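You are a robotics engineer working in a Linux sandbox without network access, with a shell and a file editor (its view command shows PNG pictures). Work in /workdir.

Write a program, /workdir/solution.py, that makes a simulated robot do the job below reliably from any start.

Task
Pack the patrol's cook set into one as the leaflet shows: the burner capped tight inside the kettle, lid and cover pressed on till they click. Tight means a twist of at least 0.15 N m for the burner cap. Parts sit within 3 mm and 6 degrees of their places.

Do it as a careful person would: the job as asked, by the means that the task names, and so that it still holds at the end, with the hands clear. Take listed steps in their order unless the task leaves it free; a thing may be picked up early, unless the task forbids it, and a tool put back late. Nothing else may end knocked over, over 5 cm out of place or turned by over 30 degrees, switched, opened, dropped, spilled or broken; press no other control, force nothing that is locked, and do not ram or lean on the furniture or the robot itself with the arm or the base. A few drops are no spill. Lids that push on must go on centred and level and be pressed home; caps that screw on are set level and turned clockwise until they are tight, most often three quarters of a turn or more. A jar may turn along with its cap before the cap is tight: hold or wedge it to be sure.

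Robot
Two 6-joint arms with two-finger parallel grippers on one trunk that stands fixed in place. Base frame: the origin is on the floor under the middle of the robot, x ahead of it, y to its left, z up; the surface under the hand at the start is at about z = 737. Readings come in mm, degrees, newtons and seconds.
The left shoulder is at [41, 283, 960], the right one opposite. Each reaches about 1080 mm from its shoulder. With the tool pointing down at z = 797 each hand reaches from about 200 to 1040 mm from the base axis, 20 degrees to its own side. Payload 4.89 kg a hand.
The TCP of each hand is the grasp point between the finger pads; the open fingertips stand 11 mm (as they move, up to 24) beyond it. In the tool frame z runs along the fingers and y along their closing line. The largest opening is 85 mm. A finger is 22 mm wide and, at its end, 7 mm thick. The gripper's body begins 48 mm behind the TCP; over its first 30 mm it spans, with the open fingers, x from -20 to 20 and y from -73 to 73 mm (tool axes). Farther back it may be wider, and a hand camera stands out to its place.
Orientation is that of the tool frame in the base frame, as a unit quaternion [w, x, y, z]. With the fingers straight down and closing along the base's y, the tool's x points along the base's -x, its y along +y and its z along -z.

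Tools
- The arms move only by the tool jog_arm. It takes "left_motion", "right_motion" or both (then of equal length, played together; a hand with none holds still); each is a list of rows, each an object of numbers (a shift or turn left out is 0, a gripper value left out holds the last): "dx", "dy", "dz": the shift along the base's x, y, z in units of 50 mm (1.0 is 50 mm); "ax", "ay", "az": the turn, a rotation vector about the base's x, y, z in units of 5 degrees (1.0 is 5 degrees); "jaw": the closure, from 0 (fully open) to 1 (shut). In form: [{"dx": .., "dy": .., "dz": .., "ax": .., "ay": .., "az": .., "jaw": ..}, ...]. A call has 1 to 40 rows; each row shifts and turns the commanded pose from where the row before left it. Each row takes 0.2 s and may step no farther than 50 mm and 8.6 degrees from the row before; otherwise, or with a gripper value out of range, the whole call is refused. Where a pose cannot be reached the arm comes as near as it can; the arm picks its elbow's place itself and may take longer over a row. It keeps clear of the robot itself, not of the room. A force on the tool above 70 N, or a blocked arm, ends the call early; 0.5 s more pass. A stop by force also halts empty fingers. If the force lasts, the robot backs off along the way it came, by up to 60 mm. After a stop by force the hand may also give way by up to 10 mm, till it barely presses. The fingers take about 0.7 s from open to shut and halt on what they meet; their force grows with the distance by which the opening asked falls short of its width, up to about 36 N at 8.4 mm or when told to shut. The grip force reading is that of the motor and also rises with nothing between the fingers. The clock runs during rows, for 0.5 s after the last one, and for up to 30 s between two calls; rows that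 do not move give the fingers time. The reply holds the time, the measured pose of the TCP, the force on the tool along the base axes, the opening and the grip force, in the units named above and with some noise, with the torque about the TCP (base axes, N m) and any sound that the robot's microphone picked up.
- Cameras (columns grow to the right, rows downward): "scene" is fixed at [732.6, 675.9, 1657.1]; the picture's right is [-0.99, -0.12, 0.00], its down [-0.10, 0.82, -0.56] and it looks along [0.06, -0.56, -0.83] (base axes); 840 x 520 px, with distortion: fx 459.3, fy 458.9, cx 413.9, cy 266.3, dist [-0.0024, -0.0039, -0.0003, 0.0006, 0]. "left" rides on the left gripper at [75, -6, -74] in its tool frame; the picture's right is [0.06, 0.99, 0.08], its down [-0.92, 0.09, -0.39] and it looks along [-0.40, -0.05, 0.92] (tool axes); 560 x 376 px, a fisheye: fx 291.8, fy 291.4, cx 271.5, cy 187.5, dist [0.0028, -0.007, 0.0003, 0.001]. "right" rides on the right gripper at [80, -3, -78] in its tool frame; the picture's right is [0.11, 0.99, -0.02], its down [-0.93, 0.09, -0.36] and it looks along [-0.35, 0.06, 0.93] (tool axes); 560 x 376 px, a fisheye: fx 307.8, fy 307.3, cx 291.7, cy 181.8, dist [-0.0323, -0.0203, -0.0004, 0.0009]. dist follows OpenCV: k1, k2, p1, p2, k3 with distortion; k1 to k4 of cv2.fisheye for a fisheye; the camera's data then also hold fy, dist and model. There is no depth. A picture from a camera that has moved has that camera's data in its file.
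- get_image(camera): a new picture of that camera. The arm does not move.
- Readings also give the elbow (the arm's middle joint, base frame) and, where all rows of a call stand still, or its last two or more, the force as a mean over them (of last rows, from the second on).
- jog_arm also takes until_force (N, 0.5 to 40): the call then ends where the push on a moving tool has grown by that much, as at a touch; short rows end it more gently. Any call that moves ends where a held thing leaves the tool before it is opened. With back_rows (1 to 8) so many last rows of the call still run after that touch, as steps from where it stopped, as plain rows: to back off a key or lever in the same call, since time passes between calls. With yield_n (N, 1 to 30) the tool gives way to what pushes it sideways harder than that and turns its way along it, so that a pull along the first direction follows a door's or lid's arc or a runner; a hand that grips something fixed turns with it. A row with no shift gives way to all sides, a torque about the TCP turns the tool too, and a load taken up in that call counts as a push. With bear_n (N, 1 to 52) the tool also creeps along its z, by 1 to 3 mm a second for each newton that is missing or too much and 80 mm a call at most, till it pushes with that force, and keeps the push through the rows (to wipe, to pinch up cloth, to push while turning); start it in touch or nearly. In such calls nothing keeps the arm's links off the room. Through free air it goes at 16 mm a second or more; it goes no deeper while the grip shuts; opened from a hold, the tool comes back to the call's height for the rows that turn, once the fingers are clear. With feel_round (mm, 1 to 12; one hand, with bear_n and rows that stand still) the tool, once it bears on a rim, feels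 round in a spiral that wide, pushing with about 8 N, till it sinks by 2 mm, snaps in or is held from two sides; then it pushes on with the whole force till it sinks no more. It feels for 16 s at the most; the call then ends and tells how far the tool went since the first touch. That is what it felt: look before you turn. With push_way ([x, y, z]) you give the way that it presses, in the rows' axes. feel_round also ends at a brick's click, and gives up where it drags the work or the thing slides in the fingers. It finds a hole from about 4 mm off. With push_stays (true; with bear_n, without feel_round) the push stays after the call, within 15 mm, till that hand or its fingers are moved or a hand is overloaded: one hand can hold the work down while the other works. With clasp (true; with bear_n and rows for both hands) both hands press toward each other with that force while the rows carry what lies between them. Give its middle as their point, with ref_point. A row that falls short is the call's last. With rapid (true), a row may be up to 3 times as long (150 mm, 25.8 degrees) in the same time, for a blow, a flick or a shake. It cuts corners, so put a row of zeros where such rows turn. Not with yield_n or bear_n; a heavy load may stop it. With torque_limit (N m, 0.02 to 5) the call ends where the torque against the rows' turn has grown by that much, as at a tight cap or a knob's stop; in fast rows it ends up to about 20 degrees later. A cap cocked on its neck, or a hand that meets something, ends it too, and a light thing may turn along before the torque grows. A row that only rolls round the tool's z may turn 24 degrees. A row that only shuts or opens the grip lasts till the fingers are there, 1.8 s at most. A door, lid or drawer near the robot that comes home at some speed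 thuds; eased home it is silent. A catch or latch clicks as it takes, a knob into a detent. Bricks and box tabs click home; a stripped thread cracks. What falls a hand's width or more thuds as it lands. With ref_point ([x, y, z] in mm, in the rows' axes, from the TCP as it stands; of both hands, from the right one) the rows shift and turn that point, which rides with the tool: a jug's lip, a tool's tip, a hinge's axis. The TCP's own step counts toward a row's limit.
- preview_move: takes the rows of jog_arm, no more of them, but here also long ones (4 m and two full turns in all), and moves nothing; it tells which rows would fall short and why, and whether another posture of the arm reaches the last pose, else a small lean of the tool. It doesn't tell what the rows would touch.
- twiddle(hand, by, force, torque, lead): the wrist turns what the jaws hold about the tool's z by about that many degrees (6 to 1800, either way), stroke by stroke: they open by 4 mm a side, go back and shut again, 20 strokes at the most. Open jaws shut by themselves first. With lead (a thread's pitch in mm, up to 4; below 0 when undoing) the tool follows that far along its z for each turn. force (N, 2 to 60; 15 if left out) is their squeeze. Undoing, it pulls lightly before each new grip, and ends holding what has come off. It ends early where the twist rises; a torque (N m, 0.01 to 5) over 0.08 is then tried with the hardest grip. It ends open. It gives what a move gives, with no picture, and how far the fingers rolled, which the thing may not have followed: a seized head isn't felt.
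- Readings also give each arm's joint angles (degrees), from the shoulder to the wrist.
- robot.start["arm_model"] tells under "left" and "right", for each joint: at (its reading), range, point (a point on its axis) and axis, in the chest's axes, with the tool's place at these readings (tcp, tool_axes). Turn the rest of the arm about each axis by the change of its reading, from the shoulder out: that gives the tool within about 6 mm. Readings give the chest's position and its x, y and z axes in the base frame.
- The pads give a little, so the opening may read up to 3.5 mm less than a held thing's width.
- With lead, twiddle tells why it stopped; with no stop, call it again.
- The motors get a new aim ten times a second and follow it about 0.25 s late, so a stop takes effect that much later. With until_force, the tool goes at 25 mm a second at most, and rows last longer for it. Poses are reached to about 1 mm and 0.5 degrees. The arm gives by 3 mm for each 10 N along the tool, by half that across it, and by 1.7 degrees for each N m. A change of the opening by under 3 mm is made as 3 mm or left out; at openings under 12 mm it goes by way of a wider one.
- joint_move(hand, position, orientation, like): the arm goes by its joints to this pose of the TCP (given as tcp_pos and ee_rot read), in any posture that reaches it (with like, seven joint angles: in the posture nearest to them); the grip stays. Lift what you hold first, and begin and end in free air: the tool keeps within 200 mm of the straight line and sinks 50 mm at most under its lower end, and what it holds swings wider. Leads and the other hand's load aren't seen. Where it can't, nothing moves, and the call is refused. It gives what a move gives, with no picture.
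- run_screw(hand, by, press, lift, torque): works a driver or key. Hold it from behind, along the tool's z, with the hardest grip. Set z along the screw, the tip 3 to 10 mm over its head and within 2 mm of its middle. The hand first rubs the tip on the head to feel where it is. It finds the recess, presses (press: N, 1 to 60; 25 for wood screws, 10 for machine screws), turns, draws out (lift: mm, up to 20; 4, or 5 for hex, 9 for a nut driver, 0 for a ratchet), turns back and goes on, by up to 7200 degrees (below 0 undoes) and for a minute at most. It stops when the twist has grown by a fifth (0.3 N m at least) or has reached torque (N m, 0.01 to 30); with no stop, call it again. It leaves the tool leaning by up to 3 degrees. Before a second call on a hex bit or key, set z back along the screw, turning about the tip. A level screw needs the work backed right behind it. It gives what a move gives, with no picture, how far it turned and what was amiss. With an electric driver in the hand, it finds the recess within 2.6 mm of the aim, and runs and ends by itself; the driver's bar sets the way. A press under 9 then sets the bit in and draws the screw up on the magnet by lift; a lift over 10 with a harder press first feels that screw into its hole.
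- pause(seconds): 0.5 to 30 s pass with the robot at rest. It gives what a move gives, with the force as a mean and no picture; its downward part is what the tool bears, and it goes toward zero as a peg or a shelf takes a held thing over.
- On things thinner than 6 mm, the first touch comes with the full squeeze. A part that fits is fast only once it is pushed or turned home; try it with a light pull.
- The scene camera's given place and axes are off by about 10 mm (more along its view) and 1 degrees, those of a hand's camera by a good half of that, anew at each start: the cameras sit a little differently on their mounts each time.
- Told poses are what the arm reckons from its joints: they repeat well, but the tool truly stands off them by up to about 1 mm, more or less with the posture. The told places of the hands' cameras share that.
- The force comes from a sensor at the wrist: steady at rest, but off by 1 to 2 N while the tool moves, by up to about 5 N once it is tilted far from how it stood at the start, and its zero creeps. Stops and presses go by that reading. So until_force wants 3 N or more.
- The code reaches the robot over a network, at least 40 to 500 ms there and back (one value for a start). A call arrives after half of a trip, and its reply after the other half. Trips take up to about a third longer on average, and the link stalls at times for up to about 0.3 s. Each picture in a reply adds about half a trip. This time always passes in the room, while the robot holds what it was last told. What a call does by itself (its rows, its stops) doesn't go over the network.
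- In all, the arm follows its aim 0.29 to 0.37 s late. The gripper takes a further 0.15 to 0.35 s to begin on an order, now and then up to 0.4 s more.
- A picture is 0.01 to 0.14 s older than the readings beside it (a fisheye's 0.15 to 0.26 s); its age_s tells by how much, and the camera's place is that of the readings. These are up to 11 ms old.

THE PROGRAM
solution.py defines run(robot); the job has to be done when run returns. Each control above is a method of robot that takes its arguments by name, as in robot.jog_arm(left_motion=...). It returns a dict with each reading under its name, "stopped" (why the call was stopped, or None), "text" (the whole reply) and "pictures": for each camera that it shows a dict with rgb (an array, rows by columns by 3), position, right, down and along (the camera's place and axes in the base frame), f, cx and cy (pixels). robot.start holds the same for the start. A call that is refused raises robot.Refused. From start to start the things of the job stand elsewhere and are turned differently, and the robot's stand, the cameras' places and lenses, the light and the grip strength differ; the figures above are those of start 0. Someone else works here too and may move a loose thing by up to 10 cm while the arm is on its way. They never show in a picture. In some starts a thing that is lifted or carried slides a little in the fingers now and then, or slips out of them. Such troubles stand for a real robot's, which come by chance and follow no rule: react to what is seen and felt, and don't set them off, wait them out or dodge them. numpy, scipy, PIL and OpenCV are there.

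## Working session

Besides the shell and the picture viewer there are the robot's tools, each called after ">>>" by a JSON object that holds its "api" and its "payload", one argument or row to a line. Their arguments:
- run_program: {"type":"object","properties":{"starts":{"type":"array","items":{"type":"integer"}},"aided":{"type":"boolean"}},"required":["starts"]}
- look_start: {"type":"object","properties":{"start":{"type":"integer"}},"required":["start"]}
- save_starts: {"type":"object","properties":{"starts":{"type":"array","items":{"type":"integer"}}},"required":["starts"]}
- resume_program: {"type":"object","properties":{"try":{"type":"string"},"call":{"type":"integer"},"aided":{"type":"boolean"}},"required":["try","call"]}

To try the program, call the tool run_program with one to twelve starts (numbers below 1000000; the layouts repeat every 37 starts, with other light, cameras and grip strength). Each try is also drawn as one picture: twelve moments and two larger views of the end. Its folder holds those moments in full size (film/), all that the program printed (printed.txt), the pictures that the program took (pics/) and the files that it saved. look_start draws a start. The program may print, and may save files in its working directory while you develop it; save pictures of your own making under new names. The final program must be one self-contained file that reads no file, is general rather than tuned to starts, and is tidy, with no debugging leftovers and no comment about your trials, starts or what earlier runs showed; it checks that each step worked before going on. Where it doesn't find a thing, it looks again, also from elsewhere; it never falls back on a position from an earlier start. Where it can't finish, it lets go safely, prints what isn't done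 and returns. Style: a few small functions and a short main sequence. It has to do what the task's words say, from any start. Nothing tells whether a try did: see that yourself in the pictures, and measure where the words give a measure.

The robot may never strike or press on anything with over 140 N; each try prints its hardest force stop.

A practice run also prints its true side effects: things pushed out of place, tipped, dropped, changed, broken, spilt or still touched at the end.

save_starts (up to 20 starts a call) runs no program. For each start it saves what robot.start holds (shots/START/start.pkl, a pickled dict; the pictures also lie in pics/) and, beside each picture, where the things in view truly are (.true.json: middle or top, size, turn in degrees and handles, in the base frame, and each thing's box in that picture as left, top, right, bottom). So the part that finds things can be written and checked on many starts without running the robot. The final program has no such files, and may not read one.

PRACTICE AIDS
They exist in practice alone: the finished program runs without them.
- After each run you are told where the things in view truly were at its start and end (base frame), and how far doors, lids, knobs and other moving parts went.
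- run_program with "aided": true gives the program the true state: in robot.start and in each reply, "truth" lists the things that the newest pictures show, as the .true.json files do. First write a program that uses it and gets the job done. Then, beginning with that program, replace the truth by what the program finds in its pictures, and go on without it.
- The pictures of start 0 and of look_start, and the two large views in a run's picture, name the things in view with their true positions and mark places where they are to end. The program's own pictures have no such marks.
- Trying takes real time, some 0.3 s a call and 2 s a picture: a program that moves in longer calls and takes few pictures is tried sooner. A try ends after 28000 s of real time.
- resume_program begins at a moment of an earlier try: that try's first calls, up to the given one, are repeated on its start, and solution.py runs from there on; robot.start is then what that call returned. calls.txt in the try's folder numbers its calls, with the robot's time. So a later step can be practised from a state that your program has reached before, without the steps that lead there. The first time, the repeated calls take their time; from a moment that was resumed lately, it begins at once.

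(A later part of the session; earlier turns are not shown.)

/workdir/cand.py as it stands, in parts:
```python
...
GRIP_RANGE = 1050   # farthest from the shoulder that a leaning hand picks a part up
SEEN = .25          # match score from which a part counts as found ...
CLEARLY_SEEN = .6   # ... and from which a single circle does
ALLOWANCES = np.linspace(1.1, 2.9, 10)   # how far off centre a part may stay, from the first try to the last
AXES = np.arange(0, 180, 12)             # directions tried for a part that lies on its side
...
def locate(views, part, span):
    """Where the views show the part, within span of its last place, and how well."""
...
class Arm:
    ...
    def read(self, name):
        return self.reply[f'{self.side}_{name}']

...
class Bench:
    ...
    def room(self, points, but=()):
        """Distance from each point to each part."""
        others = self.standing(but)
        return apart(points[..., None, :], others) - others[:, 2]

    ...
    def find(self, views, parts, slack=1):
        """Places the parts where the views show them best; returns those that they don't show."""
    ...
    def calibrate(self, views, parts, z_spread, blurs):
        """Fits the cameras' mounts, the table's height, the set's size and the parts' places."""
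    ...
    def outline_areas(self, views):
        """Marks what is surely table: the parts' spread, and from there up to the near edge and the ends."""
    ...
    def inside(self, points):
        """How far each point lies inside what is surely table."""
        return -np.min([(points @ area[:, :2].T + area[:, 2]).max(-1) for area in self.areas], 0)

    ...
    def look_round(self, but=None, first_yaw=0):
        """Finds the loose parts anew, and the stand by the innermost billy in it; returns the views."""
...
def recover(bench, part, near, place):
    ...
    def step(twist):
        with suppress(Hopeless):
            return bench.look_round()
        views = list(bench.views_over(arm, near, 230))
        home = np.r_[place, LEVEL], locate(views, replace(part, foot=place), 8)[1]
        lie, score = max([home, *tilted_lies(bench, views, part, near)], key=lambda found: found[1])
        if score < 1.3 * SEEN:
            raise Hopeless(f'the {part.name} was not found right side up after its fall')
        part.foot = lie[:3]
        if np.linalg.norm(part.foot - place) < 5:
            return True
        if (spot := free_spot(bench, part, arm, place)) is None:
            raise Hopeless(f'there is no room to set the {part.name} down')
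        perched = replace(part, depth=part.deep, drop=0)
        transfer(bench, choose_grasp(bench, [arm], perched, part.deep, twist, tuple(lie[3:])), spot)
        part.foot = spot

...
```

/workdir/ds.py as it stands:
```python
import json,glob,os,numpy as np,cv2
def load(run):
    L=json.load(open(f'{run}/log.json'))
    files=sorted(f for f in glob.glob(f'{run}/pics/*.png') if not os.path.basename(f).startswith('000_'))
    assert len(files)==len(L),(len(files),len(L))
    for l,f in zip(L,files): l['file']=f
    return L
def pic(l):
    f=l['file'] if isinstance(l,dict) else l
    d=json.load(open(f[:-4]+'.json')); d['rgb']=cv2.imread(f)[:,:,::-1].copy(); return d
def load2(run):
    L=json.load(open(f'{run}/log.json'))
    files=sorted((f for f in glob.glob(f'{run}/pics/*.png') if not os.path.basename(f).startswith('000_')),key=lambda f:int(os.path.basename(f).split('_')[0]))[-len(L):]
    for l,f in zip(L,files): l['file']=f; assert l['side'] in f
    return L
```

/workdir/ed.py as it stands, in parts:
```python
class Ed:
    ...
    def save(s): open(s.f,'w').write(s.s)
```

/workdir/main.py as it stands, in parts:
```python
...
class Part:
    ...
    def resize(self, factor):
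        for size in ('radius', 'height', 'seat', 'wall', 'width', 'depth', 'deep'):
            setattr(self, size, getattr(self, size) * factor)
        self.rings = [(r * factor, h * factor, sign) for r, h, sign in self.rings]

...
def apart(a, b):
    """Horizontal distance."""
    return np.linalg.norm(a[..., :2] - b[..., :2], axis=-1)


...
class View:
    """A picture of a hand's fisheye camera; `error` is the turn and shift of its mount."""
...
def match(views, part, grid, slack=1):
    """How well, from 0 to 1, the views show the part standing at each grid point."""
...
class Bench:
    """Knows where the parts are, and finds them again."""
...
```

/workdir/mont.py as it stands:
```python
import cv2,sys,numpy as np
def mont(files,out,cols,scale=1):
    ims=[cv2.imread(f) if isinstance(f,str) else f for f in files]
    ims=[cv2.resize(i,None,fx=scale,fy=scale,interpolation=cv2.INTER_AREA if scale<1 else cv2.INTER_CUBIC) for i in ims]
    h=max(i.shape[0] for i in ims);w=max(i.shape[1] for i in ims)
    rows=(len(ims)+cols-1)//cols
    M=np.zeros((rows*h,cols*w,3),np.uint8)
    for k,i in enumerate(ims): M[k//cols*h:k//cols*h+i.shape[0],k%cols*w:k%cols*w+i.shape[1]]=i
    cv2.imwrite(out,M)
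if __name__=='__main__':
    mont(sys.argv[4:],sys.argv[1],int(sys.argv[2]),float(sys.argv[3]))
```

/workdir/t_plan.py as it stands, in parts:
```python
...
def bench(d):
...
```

```bash
cd /workdir && cp main.py solution.py
```

```text
(no output)
```

```bash
cd /workdir && diff -q main.py solution.py; grep "<lid .*ERR" runs/132_start224/trace.txt | cut -c1-160 | head; python - <<'E'
import json,glob,os,pickle,numpy as np,cand as m
from ds import pic
class Rb: start=pickle.load(open('shots/0/start.pkl','rb'))
run='132_start224'
L=json.load(open(f'runs/{run}/log.json'))
F=sorted((f for f in glob.glob(f'runs/{run}/pics/*.png')),key=lambda f:int(os.path.basename(f).split('_')[0]))[-len(L):]
I=[i for i,l in enumerate(L) if l['ctx'] and l['ctx'][-1].startswith('look_round')][:12]
V=[m.View(pic(F[i]),np.array(L[i]['cal']['err'])) for i in I]
b=m.Bench(Rb); c=L[I[0]]['cal']; b.z=c['z']
for p in b.parts.values(): p.resize(c['scale']); p.foot=np.r_[c['feet'][p.name][:2],b.z]
for n in ('lid','cover','kettle'):
    s=m.match(V,b.parts[n],b.GRID)
    for k in range(3):
        g=b.GRID.reshape(-1,2)[s.argmax()]; print(n,g,s.max().round(2)); s[m.apart(b.GRID,g)<40]=0
from PIL import Image
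Image.fromarray(np.vstack([np.hstack([V[i].picture['rgb'] for i in r]) for r in ((0,1,2),(6,7,8))]).astype('uint8')).save('v/lid132.png')
E
```

```text
              <lid [382.5, -810.0, 736.9]> ERR [-322.5, -767.0] tilt 58 z [719.0, 837.0]
            <lid [382.5, -810.0, 736.9]> ERR [-322.5, -767.0] tilt 58 z [719.0, 837.0]
            <lid [385.0, -810.0, 736.9]> ERR [-320.0, -767.0] tilt 58 z [719.0, 837.0]
            <lid [382.5, -815.0, 736.9]> ERR [-322.5, -772.0] tilt 58 z [719.0, 837.0]
            <lid [382.5, -810.0, 736.9]> ERR [-322.5, -767.0] tilt 58 z [719.0, 837.0]
            <lid [382.5, -810.0, 736.9]> ERR [-322.5, -767.0] tilt 58 z [719.0, 837.0]
            <lid [382.5, -812.5, 736.9]> ERR [-322.5, -769.5] tilt 58 z [719.0, 837.0]
            <lid [382.5, -810.0, 736.9]> ERR [-322.5, -767.0] tilt 58 z [719.0, 837.0]
            <lid [382.5, -812.5, 736.9]> ERR [-322.5, -769.5] tilt 58 z [719.0, 837.0]
            <lid [382.5, -812.5, 736.9]> ERR [-322.5, -769.5] tilt 58 z [719.0, 837.0]
lid [ 382.5 -810. ] 0.36
lid [1197.5 -377.5] 0.32
lid [ 342.5 -517.5] 0.29
cover [782.5  37.5] 0.59
cover [330. 815.] 0.0
cover [330.  777.5] 0.0
kettle [ 702.5 -152.5] 0.19
kettle [ 340. -700.] 0.16
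kettle [ 390.  -402.5] 0.15
```

View /workdir/v/lid132.png

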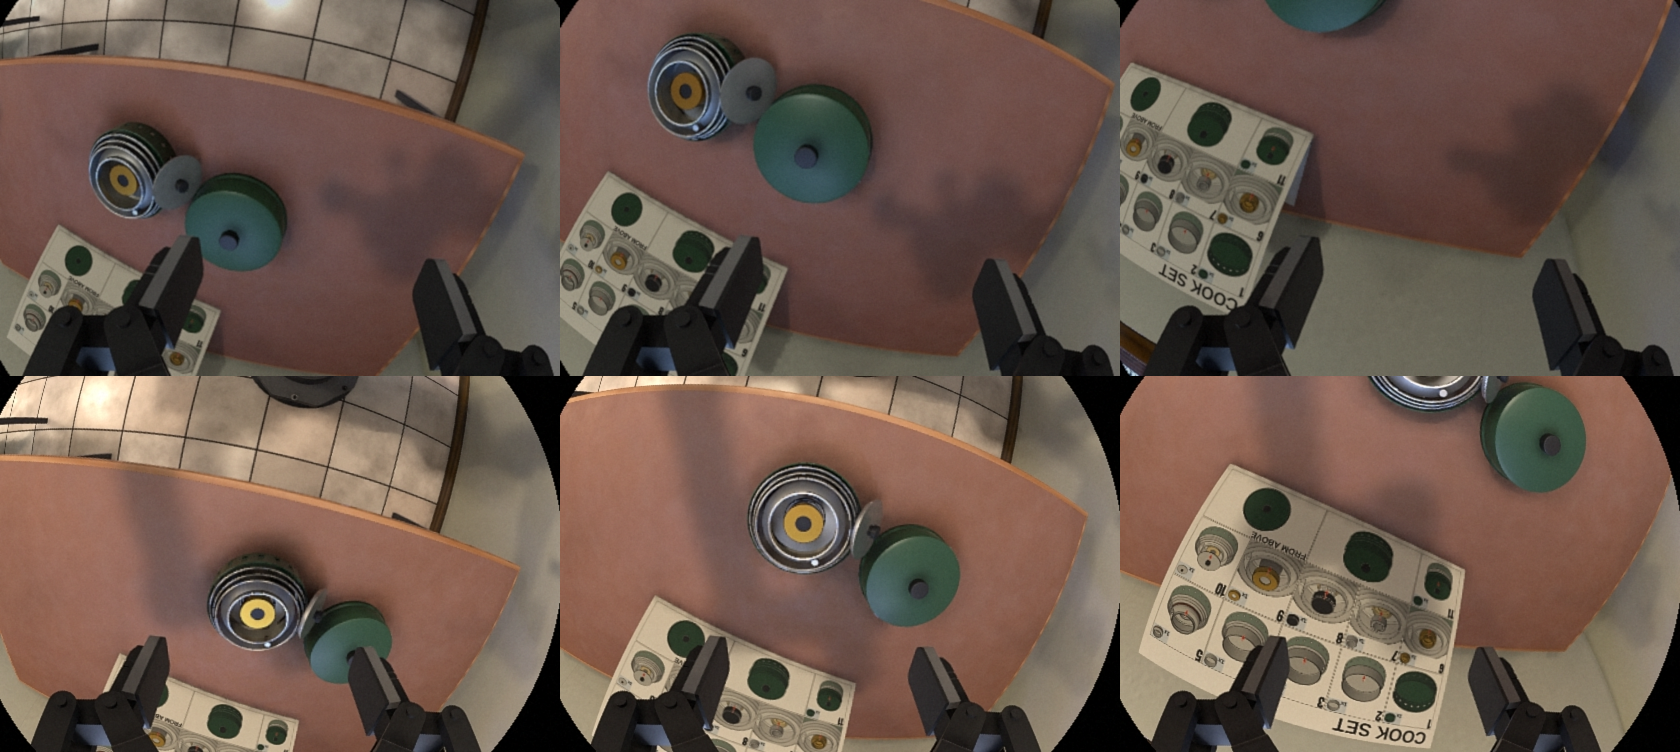

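```bash
cd /workdir && cat > t_ph.py <<'E'
import json,glob,os,pickle,sys,numpy as np,cand as m
from ds import pic
class Rb: start=pickle.load(open('shots/0/start.pkl','rb'))
for run in sorted(glob.glob('runs/1[01][0-9]_start2[4-8]*'))[int(sys.argv[1])::2][-19:]:
    F=sorted((f for f in glob.glob(f'{run}/pics/*.png') if not os.path.basename(f).startswith('000_')),key=lambda f:int(os.path.basename(f).split('_')[0]))
    if len(F)<30: continue
    b=m.Bench(Rb); views=[m.View(pic(f),b.arms['right' in os.path.basename(f)].camera_error) for f in F[:12]]
    P=b.parts; parts=list(P.values()); dis=[P[n] for n in('stand','cover','lid','simmer ring','flame ring')]
    b.find(views,dis,slack=4); b.calibrate(views,dis,10,(8,8,6,6,4,4,3,2,2)); b.find(views,parts); b.outline_areas(views)
    free=b.room(b.GRID).min(-1); ins=b.inside(b.GRID); out=''
    for n in ('lid','kettle','small billy','cover','cap'):
        s=m.match(views,P[n],b.GRID); t=s.max(); s=s*(free>P[n].radius-10); k=s.argmax()
        out+=f' | {n[:3]} {t:.2f} ph {s.max():.2f}@{ins.ravel()[k]:4.0f} in60 {(s*(ins>-60)).max():.2f} in100 {(s*(ins>-100)).max():.2f}'
    print(run[-3:],out,flush=True)
E
export OMP_NUM_THREADS=1 OPENBLAS_NUM_THREADS=1; (timeout 570 python t_ph.py 0 > /tmp/t0.txt 2>&1 & timeout 570 python t_ph.py 1 > /tmp/t1.txt 2>&1; wait); cat /tmp/t0.txt /tmp/t1.txt
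```

```text
251  | lid 0.87 ph 0.31@-209 in60 0.14 in100 0.26 | ket 0.54 ph 0.26@-222 in60 0.10 in100 0.12 | sma 0.40 ph 0.17@-210 in60 0.11 in100 0.12 | cov 0.54 ph -0.00@ -73 in60 -0.00 in100 -0.00 | cap 0.42 ph 0.23@-221 in60 0.12 in100 0.16
253  | lid 0.83 ph 0.32@-251 in60 0.16 in100 0.22 | ket 0.52 ph 0.17@-200 in60 0.16 in100 0.16 | sma 0.47 ph 0.16@ -49 in60 0.16 in100 0.16 | cov 0.67 ph -0.00@ -73 in60 -0.00 in100 -0.00 | cap 0.41 ph 0.21@ -84 in60 0.18 in100 0.21
255  | lid 0.83 ph 0.37@-249 in60 0.20 in100 0.23 | ket 0.35 ph 0.23@-271 in60 0.17 in100 0.17 | sma 0.44 ph 0.19@-157 in60 0.15 in100 0.15 | cov 0.63 ph 0.00@-550 in60 -0.00 in100 -0.00 | cap 0.38 ph 0.28@-272 in60 0.19 in100 0.19
257  | lid 0.76 ph 0.28@-166 in60 0.13 in100 0.15 | ket 0.41 ph 0.20@-326 in60 0.11 in100 0.11 | sma 0.37 ph 0.14@-178 in60 0.07 in100 0.12 | cov 0.78 ph 0.00@-360 in60 -0.00 in100 -0.00 | cap 0.41 ph 0.24@-261 in60 0.16 in100 0.17
259  | lid 0.83 ph 0.27@-244 in60 0.15 in100 0.20 | ket 0.52 ph 0.18@-233 in60 0.10 in100 0.17 | sma 0.53 ph 0.17@-129 in60 0.10 in100 0.11 | cov 0.62 ph -0.00@ -54 in60 -0.00 in100 -0.00 | cap 0.42 ph 0.19@ -92 in60 0.18 in100 0.19
261  | lid 0.87 ph 0.37@-237 in60 0.20 in100 0.21 | ket 0.46 ph 0.17@-103 in60 0.11 in100 0.16 | sma 0.51 ph 0.17@-133 in60 0.11 in100 0.11 | cov 0.66 ph -0.00@ -60 in60 -0.00 in100 -0.00 | cap 0.42 ph 0.22@-107 in60 0.16 in100 0.17
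263  | lid 0.87 ph 0.36@-201 in60 0.22 in100 0.23 | ket 0.54 ph 0.25@-188 in60 0.13 in100 0.15 | sma 0.44 ph 0.17@-171 in60 0.12 in100 0.16 | cov 0.79 ph -0.00@ -51 in60 -0.00 in100 -0.00 | cap 0.33 ph 0.22@-188 in60 0.15 in100 0.17
265  | lid 0.75 ph 0.29@-159 in60 0.21 in100 0.22 | ket 0.51 ph 0.22@-159 in60 0.11 in100 0.14 | sma 0.53 ph 0.17@-163 in60 0.11 in100 0.14 | cov 0.56 ph 0.01@-226 in60 -0.00 in100 -0.00 | cap 0.40 ph 0.23@-220 in60 0.13 in100 0.14
267  | lid 0.85 ph 0.35@-197 in60 0.17 in100 0.23 | ket 0.43 ph 0.18@-190 in60 0.11 in100 0.15 | sma 0.43 ph 0.15@-259 in60 0.10 in100 0.13 | cov 0.72 ph 0.02@-264 in60 -0.00 in100 -0.00 | cap 0.39 ph 0.22@-221 in60 0.15 in100 0.17
269  | lid 0.74 ph 0.34@-214 in60 0.18 in100 0.19 | ket 0.53 ph 0.22@-210 in60 0.12 in100 0.17 | sma 0.42 ph 0.18@-207 in60 0.08 in100 0.13 | cov 0.57 ph 0.00@-263 in60 -0.00 in100 -0.00 | cap 0.41 ph 0.17@ -83 in60 0.17 in100 0.17
271  | lid 0.82 ph 0.35@-291 in60 0.18 in100 0.21 | ket 0.52 ph 0.19@-186 in60 0.13 in100 0.17 | sma 0.56 ph 0.14@-205 in60 0.13 in100 0.14 | cov 0.70 ph -0.00@ -78 in60 -0.00 in100 -0.00 | cap 0.40 ph 0.20@ -42 in60 0.20 in100 0.20
273  | lid 0.84 ph 0.28@-199 in60 0.25 in100 0.25 | ket 0.53 ph 0.16@-216 in60 0.14 in100 0.14 | sma 0.56 ph 0.12@-193 in60 0.11 in100 0.11 | cov 0.74 ph 0.00@-136 in60 -0.00 in100 -0.00 | cap 0.38 ph 0.20@ -71 in60 0.19 in100 0.20
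252  | lid 0.82 ph 0.33@ -79 in60 0.24 in100 0.33 | ket 0.53 ph 0.19@-124 in60 0.12 in100 0.14 | sma 0.49 ph 0.15@-146 in60 0.14 in100 0.14 | cov 0.73 ph -0.00@ -69 in60 -0.00 in100 -0.00 | cap 0.37 ph 0.20@-118 in60 0.20 in100 0.20
254  | lid 0.86 ph 0.31@-159 in60 0.18 in100 0.19 | ket 0.51 ph 0.24@-293 in60 0.17 in100 0.17 | sma 0.51 ph 0.16@-200 in60 0.10 in100 0.14 | cov 0.63 ph -0.00@ -78 in60 -0.00 in100 -0.00 | cap 0.41 ph 0.20@-145 in60 0.19 in100 0.19
256  | lid 0.82 ph 0.27@-123 in60 0.22 in100 0.22 | ket 0.49 ph 0.16@ -63 in60 0.15 in100 0.16 | sma 0.48 ph 0.15@-143 in60 0.09 in100 0.14 | cov 0.65 ph 0.02@-390 in60 -0.00 in100 -0.00 | cap 0.41 ph 0.23@-100 in60 0.21 in100 0.22
258  | lid 0.87 ph 0.29@ -71 in60 0.26 in100 0.29 | ket 0.46 ph 0.20@-175 in60 0.14 in100 0.14 | sma 0.40 ph 0.15@-183 in60 0.11 in100 0.13 | cov 0.52 ph -0.00@ -53 in60 -0.00 in100 -0.00 | cap 0.40 ph 0.18@-173 in60 0.16 in100 0.18
260  | lid 0.80 ph 0.33@-357 in60 0.16 in100 0.29 | ket 0.41 ph 0.16@-317 in60 0.11 in100 0.14 | sma 0.53 ph 0.15@-109 in60 0.11 in100 0.12 | cov 0.68 ph -0.00@ -13 in60 -0.00 in100 -0.00 | cap 0.38 ph 0.21@-353 in60 0.19 in100 0.20
262  | lid 0.84 ph 0.38@-173 in60 0.20 in100 0.24 | ket 0.50 ph 0.23@-157 in60 0.13 in100 0.20 | sma 0.49 ph 0.16@ -69 in60 0.15 in100 0.16 | cov 0.72 ph 0.02@-175 in60 -0.00 in100 -0.00 | cap 0.44 ph 0.23@-102 in60 0.19 in100 0.23
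264  | lid 0.81 ph 0.34@-209 in60 0.17 in100 0.19 | ket 0.48 ph 0.20@-126 in60 0.12 in100 0.13 | sma 0.42 ph 0.15@-145 in60 0.10 in100 0.13 | cov 0.65 ph -0.00@ -68 in60 -0.00 in100 -0.00 | cap 0.42 ph 0.19@-357 in60 0.17 in100 0.17
266  | lid 0.89 ph 0.38@-249 in60 0.18 in100 0.22 | ket 0.51 ph 0.19@-206 in60 0.12 in100 0.17 | sma 0.50 ph 0.18@-205 in60 0.12 in100 0.15 | cov 0.72 ph -0.00@ -56 in60 -0.00 in100 -0.00 | cap 0.36 ph 0.22@-136 in60 0.17 in100 0.18
268  | lid 0.77 ph 0.29@-160 in60 0.16 in100 0.24 | ket 0.56 ph 0.17@-259 in60 0.08 in100 0.13 | sma 0.40 ph 0.18@-252 in60 0.09 in100 0.12 | cov 0.60 ph -0.00@ -37 in60 -0.00 in100 -0.00 | cap 0.34 ph 0.22@-319 in60 0.12 in100 0.13
270  | lid 0.84 ph 0.30@-252 in60 0.17 in100 0.18 | ket 0.55 ph 0.23@-267 in60 0.09 in100 0.14 | sma 0.49 ph 0.16@-152 in60 0.11 in100 0.11 | cov 0.67 ph 0.02@-259 in60 -0.00 in100 -0.00 | cap 0.37 ph 0.23@-175 in60 0.12 in100 0.19
272  | lid 0.88 ph 0.31@ -56 in60 0.31 in100 0.31 | ket 0.45 ph 0.19@ -57 in60 0.19 in100 0.19 | sma 0.47 ph 0.17@ -66 in60 0.15 in100 0.17 | cov 0.67 ph 0.02@-384 in60 -0.00 in100 -0.00 | cap 0.43 ph 0.22@-246 in60 0.17 in100 0.17
274  | lid 0.86 ph 0.28@-208 in60 0.18 in100 0.20 | ket 0.52 ph 0.20@-194 in60 0.11 in100 0.14 | sma 0.52 ph 0.12@ -91 in60 0.10 in100 0.12 | cov 0.59 ph -0.00@ -72 in60 -0.00 in100 -0.00 | cap 0.33 ph 0.19@-170 in60 0.15 in100 0.15
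```

```bash
cd /workdir && python - <<'E'
t=open('t_ph.py').read()
a=t.index("        out+=f' | {n[:3]}"); b=t.index("    print(run")
t=t[:a]+"        out+=f' | {n[:3]} {m.locate(views,P[n],8)[1]:.2f} ph {m.locate(views,m.replace(P[n],foot=np.r_[b.GRID.reshape(-1,2)[k],b.z]),8)[1]:.2f}'\n"+t[b:]
t=t.replace("    b.find(views,dis,slack=4);","    first=m.match(views,P['lid'],b.GRID,4).max(); b.find(views,dis,slack=4);").replace("print(run[-3:],","print(run[-3:],first.round(2),").replace("'cover','cap')","'cover','large billy','stand')")
open('t_ph2.py','w').write(t)
E
export OMP_NUM_THREADS=1 OPENBLAS_NUM_THREADS=1; (timeout 570 python t_ph2.py 0 > /tmp/t0.txt 2>&1 & timeout 570 python t_ph2.py 1 > /tmp/t1.txt 2>&1; wait); cat /tmp/t0.txt /tmp/t1.txt
```

```text
251 0.87  | lid 0.83 ph 0.27 | ket 0.62 ph 0.15 | sma 0.42 ph 0.12 | cov 0.46 ph -0.80 | lar 0.51 ph 0.07 | sta 0.46 ph -0.75
253 0.79  | lid 0.80 ph 0.22 | ket 0.65 ph 0.13 | sma 0.49 ph 0.12 | cov 0.61 ph -1.00 | lar 0.48 ph 0.08 | sta 0.42 ph -1.00
255 0.85  | lid 0.81 ph 0.25 | ket 0.46 ph 0.16 | sma 0.50 ph 0.14 | cov 0.59 ph 0.00 | lar 0.56 ph 0.12 | sta 0.53 ph -1.00
257 0.78  | lid 0.73 ph 0.24 | ket 0.47 ph 0.15 | sma 0.38 ph 0.09 | cov 0.78 ph 0.01 | lar 0.50 ph 0.10 | sta 0.51 ph -1.00
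259 0.84  | lid 0.79 ph 0.20 | ket 0.61 ph 0.13 | sma 0.53 ph 0.12 | cov 0.56 ph -1.00 | lar 0.50 ph 0.04 | sta 0.48 ph -1.00
261 0.83  | lid 0.85 ph 0.20 | ket 0.56 ph 0.14 | sma 0.51 ph 0.11 | cov 0.62 ph -1.00 | lar 0.55 ph 0.10 | sta 0.49 ph -1.00
263 0.91  | lid 0.81 ph 0.19 | ket 0.64 ph 0.16 | sma 0.41 ph 0.14 | cov 0.73 ph -1.00 | lar 0.60 ph 0.14 | sta 0.44 ph -1.00
265 0.76  | lid 0.72 ph 0.20 | ket 0.64 ph 0.14 | sma 0.55 ph 0.10 | cov 0.51 ph 0.01 | lar 0.48 ph 0.11 | sta 0.40 ph 0.00
267 0.88  | lid 0.82 ph 0.25 | ket 0.49 ph 0.13 | sma 0.43 ph 0.09 | cov 0.68 ph 0.03 | lar 0.44 ph 0.11 | sta 0.56 ph -1.00
252 0.85  | lid 0.79 ph 0.15 | ket 0.62 ph 0.14 | sma 0.50 ph 0.11 | cov 0.69 ph -1.00 | lar 0.49 ph 0.11 | sta 0.53 ph -1.00
254 0.82  | lid 0.82 ph 0.19 | ket 0.63 ph 0.13 | sma 0.52 ph 0.10 | cov 0.54 ph -0.86 | lar 0.51 ph 0.12 | sta 0.48 ph -0.98
256 0.85  | lid 0.79 ph 0.23 | ket 0.61 ph 0.12 | sma 0.50 ph 0.09 | cov 0.58 ph 0.02 | lar 0.42 ph 0.08 | sta 0.48 ph -1.00
258 0.86  | lid 0.83 ph 0.20 | ket 0.55 ph 0.15 | sma 0.41 ph 0.10 | cov 0.43 ph -1.00 | lar 0.49 ph 0.09 | sta 0.38 ph -1.00
260 0.79  | lid 0.78 ph 0.30 | ket 0.54 ph 0.15 | sma 0.57 ph 0.10 | cov 0.66 ph -1.00 | lar 0.54 ph 0.09 | sta 0.42 ph -1.00
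262 0.85  | lid 0.81 ph 0.28 | ket 0.63 ph 0.20 | sma 0.51 ph 0.12 | cov 0.68 ph 0.01 | lar 0.44 ph 0.12 | sta 0.53 ph -0.95
264 0.81  | lid 0.78 ph 0.21 | ket 0.59 ph 0.13 | sma 0.41 ph 0.11 | cov 0.59 ph -0.90 | lar 0.50 ph 0.11 | sta 0.46 ph -0.93
266 0.87  | lid 0.86 ph 0.28 | ket 0.61 ph 0.14 | sma 0.52 ph 0.12 | cov 0.66 ph -1.00 | lar 0.47 ph 0.11 | sta 0.42 ph -1.00
268 0.76  | lid 0.73 ph 0.16 | ket 0.68 ph 0.12 | sma 0.38 ph 0.12 | cov 0.51 ph -1.00 | lar 0.46 ph 0.13 | sta 0.33 ph -1.00
```

```bash
cd /workdir && python - <<'E'
s=open('cand.py').read()
s=s.replace('''SEEN = .25          # match score from which a part counts as found ...
''','''SEEN = .25          # match score from which a part counts as found ...
WELL_SEEN = .32     # ... from which one does that may not be there at all ...
''')
s=s.replace('''        with suppress(Hopeless):
            return bench.look_round()
''','''        with suppress(Hopeless):
            if locate(bench.look_round(), part, 8)[1] > WELL_SEEN:
                return True
''').replace('if score < 1.3 * SEEN:','if score < WELL_SEEN:')
open('cand.py','w').write(s)
E
grep -n WELL_SEEN cand.py; cp exp/big.py solution.py && echo '[{"run":"068_start224","call":414,"part":"lid","d":60},{"run":"068_start224","call":414,"part":"lid","d":25}]' > exp/queue.json
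```

```text
24:WELL_SEEN = .32     # ... from which one does that may not be there at all ...
952:            if locate(bench.look_round(), part, 8)[1] > WELL_SEEN:
957:        if score < WELL_SEEN:
```

>>> {"api": "resume_program", "payload": {
  "try": "068_start224",
  "call": 414,
  "aided": true
}}

```text
start 224: the program ran to its end; ended at 1178 s after 162 calls; force stops 0; side effects: none; picture: runs/134_start224/film.png
truly, at the start (base frame, mm): cooker stand middle [780.0, -187.0, 759.0], turned -113.0 degrees; large billy middle [749.0, -401.0, 761.0], turned -92.0 degrees; medium billy middle [573.0, -368.0, 763.0], turned 66.0 degrees; small billy middle [612.0, 16.0, 765.0], turned -91.0 degrees; camp kettle middle [661.0, -565.0, 765.0], turned -12.0 degrees; spirit burner middle [648.0, -255.0, 748.0], turned 151.0 degrees; flame ring middle [1002.0, 139.0, 744.0], turned -132.0 degrees; simmer ring middle [559.0, -230.0, 743.0], turned 158.0 degrees; burner cap middle [610.0, 175.0, 746.0], turned -37.0 degrees; camp kettle lid middle [733.0, 226.0, 747.0], turned -100.0 degrees; cooker cover middle [782.0, 39.0, 772.0], turned -88.0 degrees
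truly, at the end (base frame, mm): cooker stand middle [697.0, -140.0, 759.0], turned -108.0 degrees; large billy middle [697.0, -141.0, 765.0], turned -70.0 degrees; medium billy middle [699.0, -140.0, 771.0], turned 86.0 degrees; small billy middle [700.0, -141.0, 776.0], turned -102.0 degrees; camp kettle middle [699.0, -140.0, 780.0], turned 21.0 degrees; camp kettle lid middle [699.0, -140.0, 815.0], turned 174.0 degrees; cooker cover middle [783.0, 39.0, 772.0], turned -88.0 degrees
{'run': '068_start224', 'call': 414, 'part': 'lid', 'd': 60}
opened at 58.0
fell seen [-24. 113.] tilt 38 z [-9. 74.] support [697.0, -140.0, 759.0] 0 #26
1069s #97 lid: staged; trying again
end seen [2. 0.] tilt 0 z [67. 89.] support [697.0, -140.0, 759.0] 0 #159
END calls 160 pictures 47 time 1178 cpu 70
```

>>> {"api": "resume_program", "payload": {
  "try": "068_start224",
  "call": 414,
  "aided": true
}}

```text
start 224: the program ran to its end; ended at 1191 s after 167 calls; force stops 0; side effects: none; picture: runs/135_start224/film.png
truly, at the start (base frame, mm): cooker stand middle [780.0, -187.0, 759.0], turned -113.0 degrees; large billy middle [749.0, -401.0, 761.0], turned -92.0 degrees; medium billy middle [573.0, -368.0, 763.0], turned 66.0 degrees; small billy middle [612.0, 16.0, 765.0], turned -91.0 degrees; camp kettle middle [661.0, -565.0, 765.0], turned -12.0 degrees; spirit burner middle [648.0, -255.0, 748.0], turned 151.0 degrees; flame ring middle [1002.0, 139.0, 744.0], turned -132.0 degrees; simmer ring middle [559.0, -230.0, 743.0], turned 158.0 degrees; burner cap middle [610.0, 175.0, 746.0], turned -37.0 degrees; camp kettle lid middle [733.0, 226.0, 747.0], turned -100.0 degrees; cooker cover middle [782.0, 39.0, 772.0], turned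 -88.0 degrees
truly, at the end (base frame, mm): cooker stand middle [697.0, -140.0, 759.0], turned -108.0 degrees; large billy middle [697.0, -140.0, 765.0], turned -70.0 degrees; medium billy middle [698.0, -139.0, 771.0], turned 86.0 degrees; small billy middle [699.0, -140.0, 776.0], turned -102.0 degrees; camp kettle middle [701.0, -140.0, 780.0], turned 21.0 degrees; camp kettle lid middle [701.0, -140.0, 815.0], turned -127.0 degrees; cooker cover middle [782.0, 39.0, 772.0], turned -88.0 degrees
{'run': '068_start224', 'call': 414, 'part': 'lid', 'd': 25}
opened at 20.0
fell seen [ 5. 28.] tilt 0 z [72. 94.] support [697.0, -140.0, 759.0] 0 #27
1084s #104 lid: staged; trying again
end seen [4. 0.] tilt 0 z [67. 89.] support [697.0, -140.0, 759.0] 0 #164
END calls 165 pictures 47 time 1191 cpu 72
```

```bash
cd /workdir && cp main.py solution.py
```

```text
(no output)
```

```bash
cd /workdir && awk 'length>120' cand.py; python -m pyflakes cand.py 2>&1 | head; cp cand.py main.py; cp cand.py exp/main_v13.py; cp cand.py solution.py; cat audit.py | head -70
```

```text
python3.13: No module named pyflakes
"""Measures a finished try from its saved pictures alone."""
import sys,glob,os,json,pickle,numpy as np,cv2,main as m
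from dataclasses import replace
from ds import pic
from mont import mont
def audit(d):
    F=sorted((f for f in glob.glob(d+'/pics/*.png') if not os.path.basename(f).startswith('000_')),key=lambda f:int(os.path.basename(f).split('_')[0]))
    class Rb: start=pickle.load(open('shots/0/start.pkl','rb'))
    b=m.Bench(Rb); V=lambda f: m.View(pic(f),b.arms['right' in os.path.basename(f)].camera_error)
    views=[V(f) for f in F[:12]]; P=b.parts; parts=list(P.values())
    dis=[P[n] for n in('stand','cover','lid','simmer ring','flame ring')]
    miss=b.find(views,dis,slack=4); b.calibrate(views,[p for p in dis if p not in miss],10,(8,8,6,6,4,4,3,2,2)); b.find(views,parts)
    b.calibrate(views+[V(f) for f in F[12:22]],parts,10,(10,8,6,4,3,2,2,1.5,1.5,1,1))
    pos=[np.array(json.load(open(f[:-4]+'.json'))['position']) for f in F]; end=pos[-1]
    near=[f for f,p in zip(F,pos) if m.apart(p,end)<15][::-1]
    def loc(v,n,at,span=8):
        v=v if isinstance(v,list) else [v]
        p=P[n]; p.foot=np.r_[at[:2],b.z+p.seat-(1.8 if n=='cover' else 3 if n=='cap' else 0)]
        if n=='stand': return m.locate([w.filtered(p.tint) for w in v],replace(p,rings=[(*max(p.rings)[:2],-1)],tint=m.ANY),span)
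        return m.locate(v,replace(p,rings=p.rims),span)
    out=[];ims=[]; it=iter(near)
    for top,ref,names in (('cover',None,[]),('lid','stand',['large billy','medium billy','small billy','lid']),('simmer ring','kettle',['simmer ring']),('cap','kettle',['cap']),('flame ring','kettle',['flame ring'])):
        for f in it:
            v=V(f); at,s=loc(v,top,v.position)
            if s>.3 and (top!='cap' or loc(v,'simmer ring',at)[1]<.25): break
        else: out.append(f'NO {top}'); break
        c=v.project(np.r_[at,b.z+60][None])[0]; ims.append(cv2.resize(cv2.getRectSubPix(cv2.imread(f),(330,330),tuple(map(float,c))),(190,190),interpolation=cv2.INTER_AREA))
        if ref:
            if top=='lid':
                R=[g for g,p in zip(F,pos) if 60<m.apart(p,end)<100 and abs(p[2]-b.z-206)<12][-4:]; v=[V(g) for g in R]; at=loc(v,'lid',at)[0]
            o=loc(v,ref,at)[0]; Q={n:loc(v,n,o,4.5)[0]-o for n in names}
            out+=[f'{n.split()[0]} {np.hypot(*q):.1f}' for n,q in Q.items()]
            if top=='lid':
                A=np.array([[0,0],*Q.values()]); out.append('|'); lid=Q['lid']
            elif top!='flame ring': out.append(f'(abs {np.hypot(*(Q[top]+lid)):.1f})')
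    ims+=[np.zeros((190,190,3),np.uint8)]*(5-len(ims)); im=np.hstack(ims[::-1]); cv2.putText(im,d.split('start')[1],(3,15),0,.55,(0,0,255),2)
    print(d[5:],f"scale {P['stand'].radius/82.8:.3f} cover-stand z should be {55*P['stand'].radius/82.8:.1f} |",*out,flush=True); return im
if __name__=='__main__':
    mont([audit(d) for d in sorted(sum((glob.glob(f'runs/{a}*') for a in sys.argv[1:]),[]))],'v/m.png',2)
```

>>> {"api": "run_program", "payload": {
  "starts": [280,288,289,290,291,292,293,294,295,296,297,298]
}}

```text
start 280: the program ran to its end; ended at 1222 s after 629 calls; force stops 0; side effects: none; picture: runs/136_start280/film.png
truly, at the start (base frame, mm): cooker stand middle [794.0, -138.0, 771.0], turned -102.0 degrees; large billy middle [823.0, -363.0, 773.0], turned -91.0 degrees; medium billy middle [667.0, 60.0, 775.0], turned -6.0 degrees; small billy middle [578.0, -499.0, 777.0], turned -98.0 degrees; camp kettle middle [639.0, -334.0, 777.0], turned -18.0 degrees; spirit burner middle [713.0, 185.0, 760.0], turned -114.0 degrees; flame ring middle [581.0, -40.0, 756.0], turned -123.0 degrees; simmer ring middle [611.0, -130.0, 754.0], turned -41.0 degrees; burner cap middle [802.0, 377.0, 757.0], turned -96.0 degrees; camp kettle lid middle [934.0, 290.0, 758.0], turned -178.0 degrees; cooker cover middle [840.0, 95.0, 784.0], turned -90.0 degrees
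truly, at the end (base frame, mm): cooker stand middle [753.0, -95.0, 771.0], turned -99.0 degrees; large billy middle [752.0, -95.0, 777.0], turned -69.0 degrees; cooker cover middle [753.0, -95.0, 825.0], turned -105.0 degrees
kettle: stopped in row 5 (right hand): the held thing left the tool; the commanded pose is now the measured one; trying again
lid: stopped in row 8 (left hand): the held thing left the tool; the commanded pose is now the measured one; trying again

start 288: the program ran to its end; ended at 1418 s after 674 calls; force stops 0; side effects: none; picture: runs/136_start288/film.png
truly, at the start (base frame, mm): cooker stand middle [888.0, 60.0, 760.0], turned 163.0 degrees; large billy middle [712.0, -350.0, 762.0], turned -72.0 degrees; medium billy middle [915.0, -349.0, 764.0], turned 75.0 degrees; small billy middle [848.0, -109.0, 766.0], turned -82.0 degrees; camp kettle middle [683.0, 237.0, 766.0], turned -72.0 degrees; spirit burner middle [650.0, 347.0, 748.0], turned -179.0 degrees; flame ring middle [723.0, 384.0, 744.0], turned 119.0 degrees; simmer ring middle [638.0, 590.0, 742.0], turned 139.0 degrees; burner cap middle [713.0, 65.0, 746.0], turned -107.0 degrees; camp kettle lid middle [925.0, 534.0, 747.0], turned 6.0 degrees; cooker cover middle [898.0, 325.0, 774.0], turned -103.0 degrees
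truly, at the end (base frame, mm): cooker stand middle [736.0, 39.0, 760.0], turned 160.0 degrees; large billy middle [737.0, 38.0, 766.0], turned -41.0 degrees; cooker cover middle [736.0, 39.0, 817.0], turned -125.0 degrees
large billy: stopped in row 6 (right hand): the held thing left the tool; the commanded pose is now the measured one; trying again
lid: it has slid in the fingers; trying again

start 289: the program ran to its end; ended at 1380 s after 659 calls; force stops 0; side effects: none; picture: runs/136_start289/film.png
truly, at the start (base frame, mm): cooker stand middle [805.0, -104.0, 761.0], turned -99.0 degrees; large billy middle [895.0, 75.0, 763.0], turned 159.0 degrees; medium billy middle [761.0, -289.0, 765.0], turned 2.0 degrees; small billy middle [583.0, -305.0, 767.0], turned -103.0 degrees; camp kettle middle [690.0, -492.0, 767.0], turned 82.0 degrees; spirit burner middle [771.0, 397.0, 750.0], turned 56.0 degrees; flame ring middle [924.0, 209.0, 746.0], turned -129.0 degrees; simmer ring middle [643.0, -126.0, 744.0], turned -119.0 degrees; burner cap middle [694.0, 15.0, 747.0], turned 174.0 degrees; camp kettle lid middle [904.0, 314.0, 748.0], turned -8.0 degrees; cooker cover middle [698.0, 143.0, 775.0], turned -109.0 degrees
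truly, at the end (base frame, mm): cooker stand middle [669.0, -124.0, 761.0], turned -99.0 degrees; large billy middle [669.0, -124.0, 767.0], turned 139.0 degrees; cooker cover middle [669.0, -124.0, 817.0], turned -129.0 degrees
large billy: the medium billy was not where it had been; trying again

start 290: the program ran to its end; ended at 1033 s after 534 calls; force stops 0; side effects: none; picture: runs/136_start290/film.png
truly, at the start (base frame, mm): cooker stand middle [802.0, 46.0, 767.0], turned -94.0 degrees; large billy middle [676.0, -391.0, 769.0], turned -78.0 degrees; medium billy middle [822.0, -156.0, 771.0], turned 156.0 degrees; small billy middle [610.0, -154.0, 773.0], turned -170.0 degrees; camp kettle middle [590.0, 247.0, 773.0], turned 20.0 degrees; spirit burner middle [557.0, 397.0, 756.0], turned -69.0 degrees; flame ring middle [668.0, 576.0, 752.0], turned -101.0 degrees; simmer ring middle [539.0, 32.0, 751.0], turned -19.0 degrees; burner cap middle [683.0, 15.0, 754.0], turned 35.0 degrees; camp kettle lid middle [810.0, 393.0, 755.0], turned 93.0 degrees; cooker cover middle [755.0, 252.0, 780.0], turned -71.0 degrees
truly, at the end (base frame, mm): cooker stand middle [802.0, 17.0, 767.0], turned -96.0 degrees; large billy middle [802.0, 17.0, 773.0], turned -47.0 degrees; cooker cover middle [802.0, 17.0, 821.0], turned -88.0 degrees

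start 291: the program ran to its end; ended at 1236 s after 577 calls; force stops 0; side effects: none; picture: runs/136_start291/film.png
truly, at the start (base frame, mm): cooker stand middle [822.0, 63.0, 758.0], turned -177.0 degrees; large billy middle [806.0, -417.0, 760.0], turned -95.0 degrees; medium billy middle [786.0, -191.0, 761.0], turned -172.0 degrees; small billy middle [591.0, -170.0, 763.0], turned -67.0 degrees; camp kettle middle [588.0, 177.0, 763.0], turned 72.0 degrees; spirit burner middle [555.0, -2.0, 746.0], turned 78.0 degrees; flame ring middle [633.0, -2.0, 742.0], turned -19.0 degrees; simmer ring middle [617.0, 482.0, 740.0], turned 51.0 degrees; burner cap middle [608.0, 304.0, 743.0], turned 21.0 degrees; camp kettle lid middle [743.0, 444.0, 744.0], turned -104.0 degrees; cooker cover middle [776.0, 273.0, 771.0], turned -84.0 degrees
truly, at the end (base frame, mm): cooker stand middle [771.0, 3.0, 758.0], turned 177.0 degrees; large billy middle [770.0, 3.0, 763.0], turned -63.0 degrees; cooker cover middle [771.0, 3.0, 814.0], turned -105.0 degrees

start 292: the program ran to its end; ended at 1210 s after 620 calls; force stops 0; side effects: none; picture: runs/136_start292/film.png
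truly, at the start (base frame, mm): cooker stand middle [824.0, -61.0, 772.0], turned -115.0 degrees; large billy middle [624.0, -481.0, 774.0], turned -106.0 degrees; medium billy middle [714.0, 143.0, 776.0], turned -27.0 degrees; small billy middle [670.0, -279.0, 778.0], turned 10.0 degrees; camp kettle middle [862.0, -327.0, 778.0], turned 30.0 degrees; spirit burner middle [634.0, -34.0, 761.0], turned 133.0 degrees; flame ring middle [657.0, -101.0, 757.0], turned -140.0 degrees; simmer ring middle [695.0, 370.0, 755.0], turned 167.0 degrees; burner cap middle [729.0, 283.0, 758.0], turned -15.0 degrees; camp kettle lid middle [841.0, 361.0, 760.0], turned -33.0 degrees; cooker cover middle [883.0, 119.0, 785.0], turned -83.0 degrees
truly, at the end (base frame, mm): cooker stand middle [773.0, -42.0, 772.0], turned -109.0 degrees; large billy middle [773.0, -43.0, 778.0], turned -68.0 degrees; cooker cover middle [773.0, -42.0, 825.0], turned -96.0 degrees
stand: it has moved; trying again
stand: the stand was not where it had been; trying again
small billy: stopped in row 6 (right hand): the held thing left the tool; the commanded pose is now the measured one; trying again

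start 293: the program ran to its end; ended at 1233 s after 626 calls; force stops 0; side effects: none; picture: runs/136_start293/film.png
truly, at the start (base frame, mm): cooker stand middle [816.0, 153.0, 764.0], turned -87.0 degrees; large billy middle [952.0, -80.0, 766.0], turned -66.0 degrees; medium billy middle [809.0, -263.0, 768.0], turned 82.0 degrees; small billy middle [720.0, -87.0, 770.0], turned -67.0 degrees; camp kettle middle [627.0, 316.0, 770.0], turned 84.0 degrees; spirit burner middle [524.0, 523.0, 753.0], turned -66.0 degrees; flame ring middle [959.0, 252.0, 750.0], turned -76.0 degrees; simmer ring middle [544.0, 433.0, 748.0], turned -161.0 degrees; burner cap middle [636.0, 96.0, 751.0], turned -110.0 degrees; camp kettle lid middle [647.0, 606.0, 752.0], turned 180.0 degrees; cooker cover middle [810.0, 435.0, 777.0], turned -75.0 degrees
truly, at the end (base frame, mm): cooker stand middle [772.0, 70.0, 764.0], turned -95.0 degrees; large billy middle [773.0, 70.0, 770.0], turned -53.0 degrees; cooker cover middle [772.0, 70.0, 818.0], turned -103.0 degrees
medium billy: stopped in row 12 (right hand): the held thing left the tool; the commanded pose is now the measured one; trying again

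start 294: the program ran to its end; ended at 1063 s after 564 calls; force stops 0; side effects: none; picture: runs/136_start294/film.png
truly, at the start (base frame, mm): cooker stand middle [867.0, 30.0, 759.0], turned -91.0 degrees; large billy middle [770.0, -137.0, 761.0], turned -76.0 degrees; medium billy middle [946.0, -127.0, 762.0], turned -45.0 degrees; small billy middle [891.0, -361.0, 764.0], turned -79.0 degrees; camp kettle middle [881.0, 274.0, 764.0], turned 58.0 degrees; spirit burner middle [763.0, 494.0, 747.0], turned 137.0 degrees; flame ring middle [706.0, 36.0, 744.0], turned -118.0 degrees; simmer ring middle [723.0, -29.0, 742.0], turned 51.0 degrees; burner cap middle [624.0, 374.0, 745.0], turned 141.0 degrees; camp kettle lid middle [890.0, 419.0, 746.0], turned -132.0 degrees; cooker cover middle [698.0, 244.0, 772.0], turned -75.0 degrees
truly, at the end (base frame, mm): cooker stand middle [698.0, 160.0, 759.0], turned -65.0 degrees; large billy middle [698.0, 159.0, 764.0], turned -54.0 degrees; cooker cover middle [698.0, 160.0, 813.0], turned -82.0 degrees

start 295: the program ran to its end; ended at 1387 s after 710 calls; force stops 0; side effects: none; picture: runs/136_start295/film.png
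truly, at the start (base frame, mm): cooker stand middle [875.0, -165.0, 769.0], turned 152.0 degrees; large billy middle [663.0, -351.0, 771.0], turned -97.0 degrees; medium billy middle [824.0, -540.0, 773.0], turned -24.0 degrees; small billy middle [830.0, -369.0, 775.0], turned 46.0 degrees; camp kettle middle [722.0, 19.0, 775.0], turned -97.0 degrees; spirit burner middle [744.0, 203.0, 758.0], turned 87.0 degrees; flame ring middle [836.0, 26.0, 754.0], turned -19.0 degrees; simmer ring middle [866.0, 123.0, 752.0], turned -167.0 degrees; burner cap middle [661.0, -161.0, 755.0], turned -174.0 degrees; camp kettle lid middle [826.0, 297.0, 756.0], turned -118.0 degrees; cooker cover middle [997.0, 75.0, 782.0], turned -106.0 degrees
truly, at the end (base frame, mm): cooker stand middle [705.0, -155.0, 769.0], turned 155.0 degrees; large billy middle [706.0, -155.0, 774.0], turned -71.0 degrees; cooker cover middle [705.0, -155.0, 822.0], turned -127.0 degrees
large billy: it has moved; trying again
large billy: the large billy was not where it had been; trying again

start 296: the program ran to its end; ended at 1130 s after 575 calls; force stops 0; side effects: none; picture: runs/136_start296/film.png
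truly, at the start (base frame, mm): cooker stand middle [830.0, -124.0, 762.0], turned 174.0 degrees; large billy middle [593.0, -306.0, 764.0], turned -10.0 degrees; medium billy middle [785.0, -321.0, 766.0], turned 9.0 degrees; small billy middle [608.0, -480.0, 768.0], turned -108.0 degrees; camp kettle middle [685.0, 145.0, 768.0], turned 54.0 degrees; spirit burner middle [810.0, 270.0, 750.0], turned 155.0 degrees; flame ring middle [607.0, 44.0, 746.0], turned 73.0 degrees; simmer ring middle [651.0, 292.0, 744.0], turned -120.0 degrees; burner cap middle [634.0, -88.0, 747.0], turned 114.0 degrees; camp kettle lid middle [864.0, 445.0, 749.0], turned -135.0 degrees; cooker cover middle [897.0, 126.0, 775.0], turned -99.0 degrees
truly, at the end (base frame, mm): cooker stand middle [757.0, -20.0, 762.0], turned -177.0 degrees; large billy middle [757.0, -20.0, 768.0], turned 13.0 degrees; cooker cover middle [757.0, -20.0, 818.0], turned -111.0 degrees

start 297: the program ran to its end; ended at 1239 s after 614 calls; force stops 0; side effects: none; picture: runs/136_start297/film.png
truly, at the start (base frame, mm): cooker stand middle [825.0, -261.0, 761.0], turned 163.0 degrees; large billy middle [668.0, -42.0, 763.0], turned -96.0 degrees; medium billy middle [797.0, -441.0, 765.0], turned 174.0 degrees; small billy middle [573.0, -434.0, 767.0], turned -69.0 degrees; camp kettle middle [651.0, -672.0, 767.0], turned -1.0 degrees; spirit burner middle [607.0, 191.0, 749.0], turned 55.0 degrees; flame ring middle [655.0, -197.0, 746.0], turned 63.0 degrees; simmer ring middle [746.0, 135.0, 744.0], turned -59.0 degrees; burner cap middle [879.0, -138.0, 747.0], turned -121.0 degrees; camp kettle lid middle [926.0, 213.0, 748.0], turned 75.0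 degrees; cooker cover middle [841.0, 2.0, 774.0], turned -109.0 degrees
truly, at the end (base frame, mm): cooker stand middle [578.0, -215.0, 761.0], turned 168.0 degrees; large billy middle [577.0, -215.0, 767.0], turned -108.0 degrees; cooker cover middle [578.0, -215.0, 816.0], turned -131.0 degrees
lid: it has slid in the fingers; trying again

start 298: the program ran to its end; ended at 1227 s after 558 calls; force stops 0; side effects: none; picture: runs/136_start298/film.png
truly, at the start (base frame, mm): cooker stand middle [780.0, -187.0, 759.0], turned -113.0 degrees; large billy middle [749.0, -401.0, 761.0], turned -92.0 degrees; medium billy middle [573.0, -368.0, 763.0], turned 66.0 degrees; small billy middle [612.0, 16.0, 765.0], turned -91.0 degrees; camp kettle middle [661.0, -565.0, 765.0], turned -12.0 degrees; spirit burner middle [648.0, -255.0, 748.0], turned 151.0 degrees; flame ring middle [1002.0, 139.0, 744.0], turned -132.0 degrees; simmer ring middle [559.0, -230.0, 743.0], turned 158.0 degrees; burner cap middle [610.0, 175.0, 746.0], turned -37.0 degrees; camp kettle lid middle [733.0, 226.0, 747.0], turned -100.0 degrees; cooker cover middle [782.0, 39.0, 772.0], turned -88.0 degrees; cook set leaflet middle [1052.0, -261.0, 878.0], turned -113.0 degrees
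truly, at the end (base frame, mm): cooker stand middle [699.0, -140.0, 759.0], turned -108.0 degrees; large billy middle [699.0, -141.0, 765.0], turned -70.0 degrees; cooker cover middle [699.0, -140.0, 814.0], turned -102.0 degrees
```

```bash
cd /workdir && timeout 570 python audit.py 136_
```

```text
136_start280 scale 0.974 cover-stand z should be 53.6 | large 0.4 medium 0.1 small 0.5 lid 0.5 | simmer 0.3 (abs 0.8) cap 1.2 (abs 1.4) flame 0.3
136_start288 scale 1.026 cover-stand z should be 56.4 | large 0.9 medium 0.9 small 0.3 lid 0.5 | simmer 0.6 (abs 1.0) cap 1.0 (abs 1.2) flame 0.5
136_start289 scale 1.000 cover-stand z should be 55.0 | large 0.5 medium 0.4 small 0.3 lid 0.9 | simmer 0.8 (abs 1.7) cap 1.3 (abs 2.1) flame 0.6
136_start290 scale 0.965 cover-stand z should be 53.1 | large 0.9 medium 0.5 small 0.2 lid 0.8 | simmer 0.4 (abs 1.2) cap 1.2 (abs 1.8) flame 0.4
136_start291 scale 1.029 cover-stand z should be 56.6 | large 0.8 medium 0.5 small 1.1 lid 0.5 | simmer 0.8 (abs 1.3) cap 0.9 (abs 1.5) flame 1.1
136_start292 scale 0.962 cover-stand z should be 52.9 | large 0.1 medium 0.3 small 0.2 lid 0.2 | simmer 0.5 (abs 0.7) cap 0.7 (abs 0.8) flame 1.5
136_start293 scale 0.963 cover-stand z should be 52.9 | large 0.5 medium 0.9 small 0.2 lid 0.5 | simmer 0.9 (abs 1.3) cap 1.4 (abs 1.8) flame 0.4
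136_start294 scale 0.979 cover-stand z should be 53.8 | large 0.8 medium 0.3 small 0.3 lid 1.2 | simmer 0.5 (abs 1.4) cap 1.1 (abs 2.2) flame 1.1
136_start295 scale 0.966 cover-stand z should be 53.1 | large 0.4 medium 0.7 small 0.8 lid 1.1 | simmer 0.3 (abs 1.2) cap 0.7 (abs 1.8) flame 1.6
136_start296 scale 1.014 cover-stand z should be 55.8 | large 0.3 medium 0.4 small 1.1 lid 0.4 | simmer 0.3 (abs 0.3) cap 0.8 (abs 1.2) flame 0.2
```

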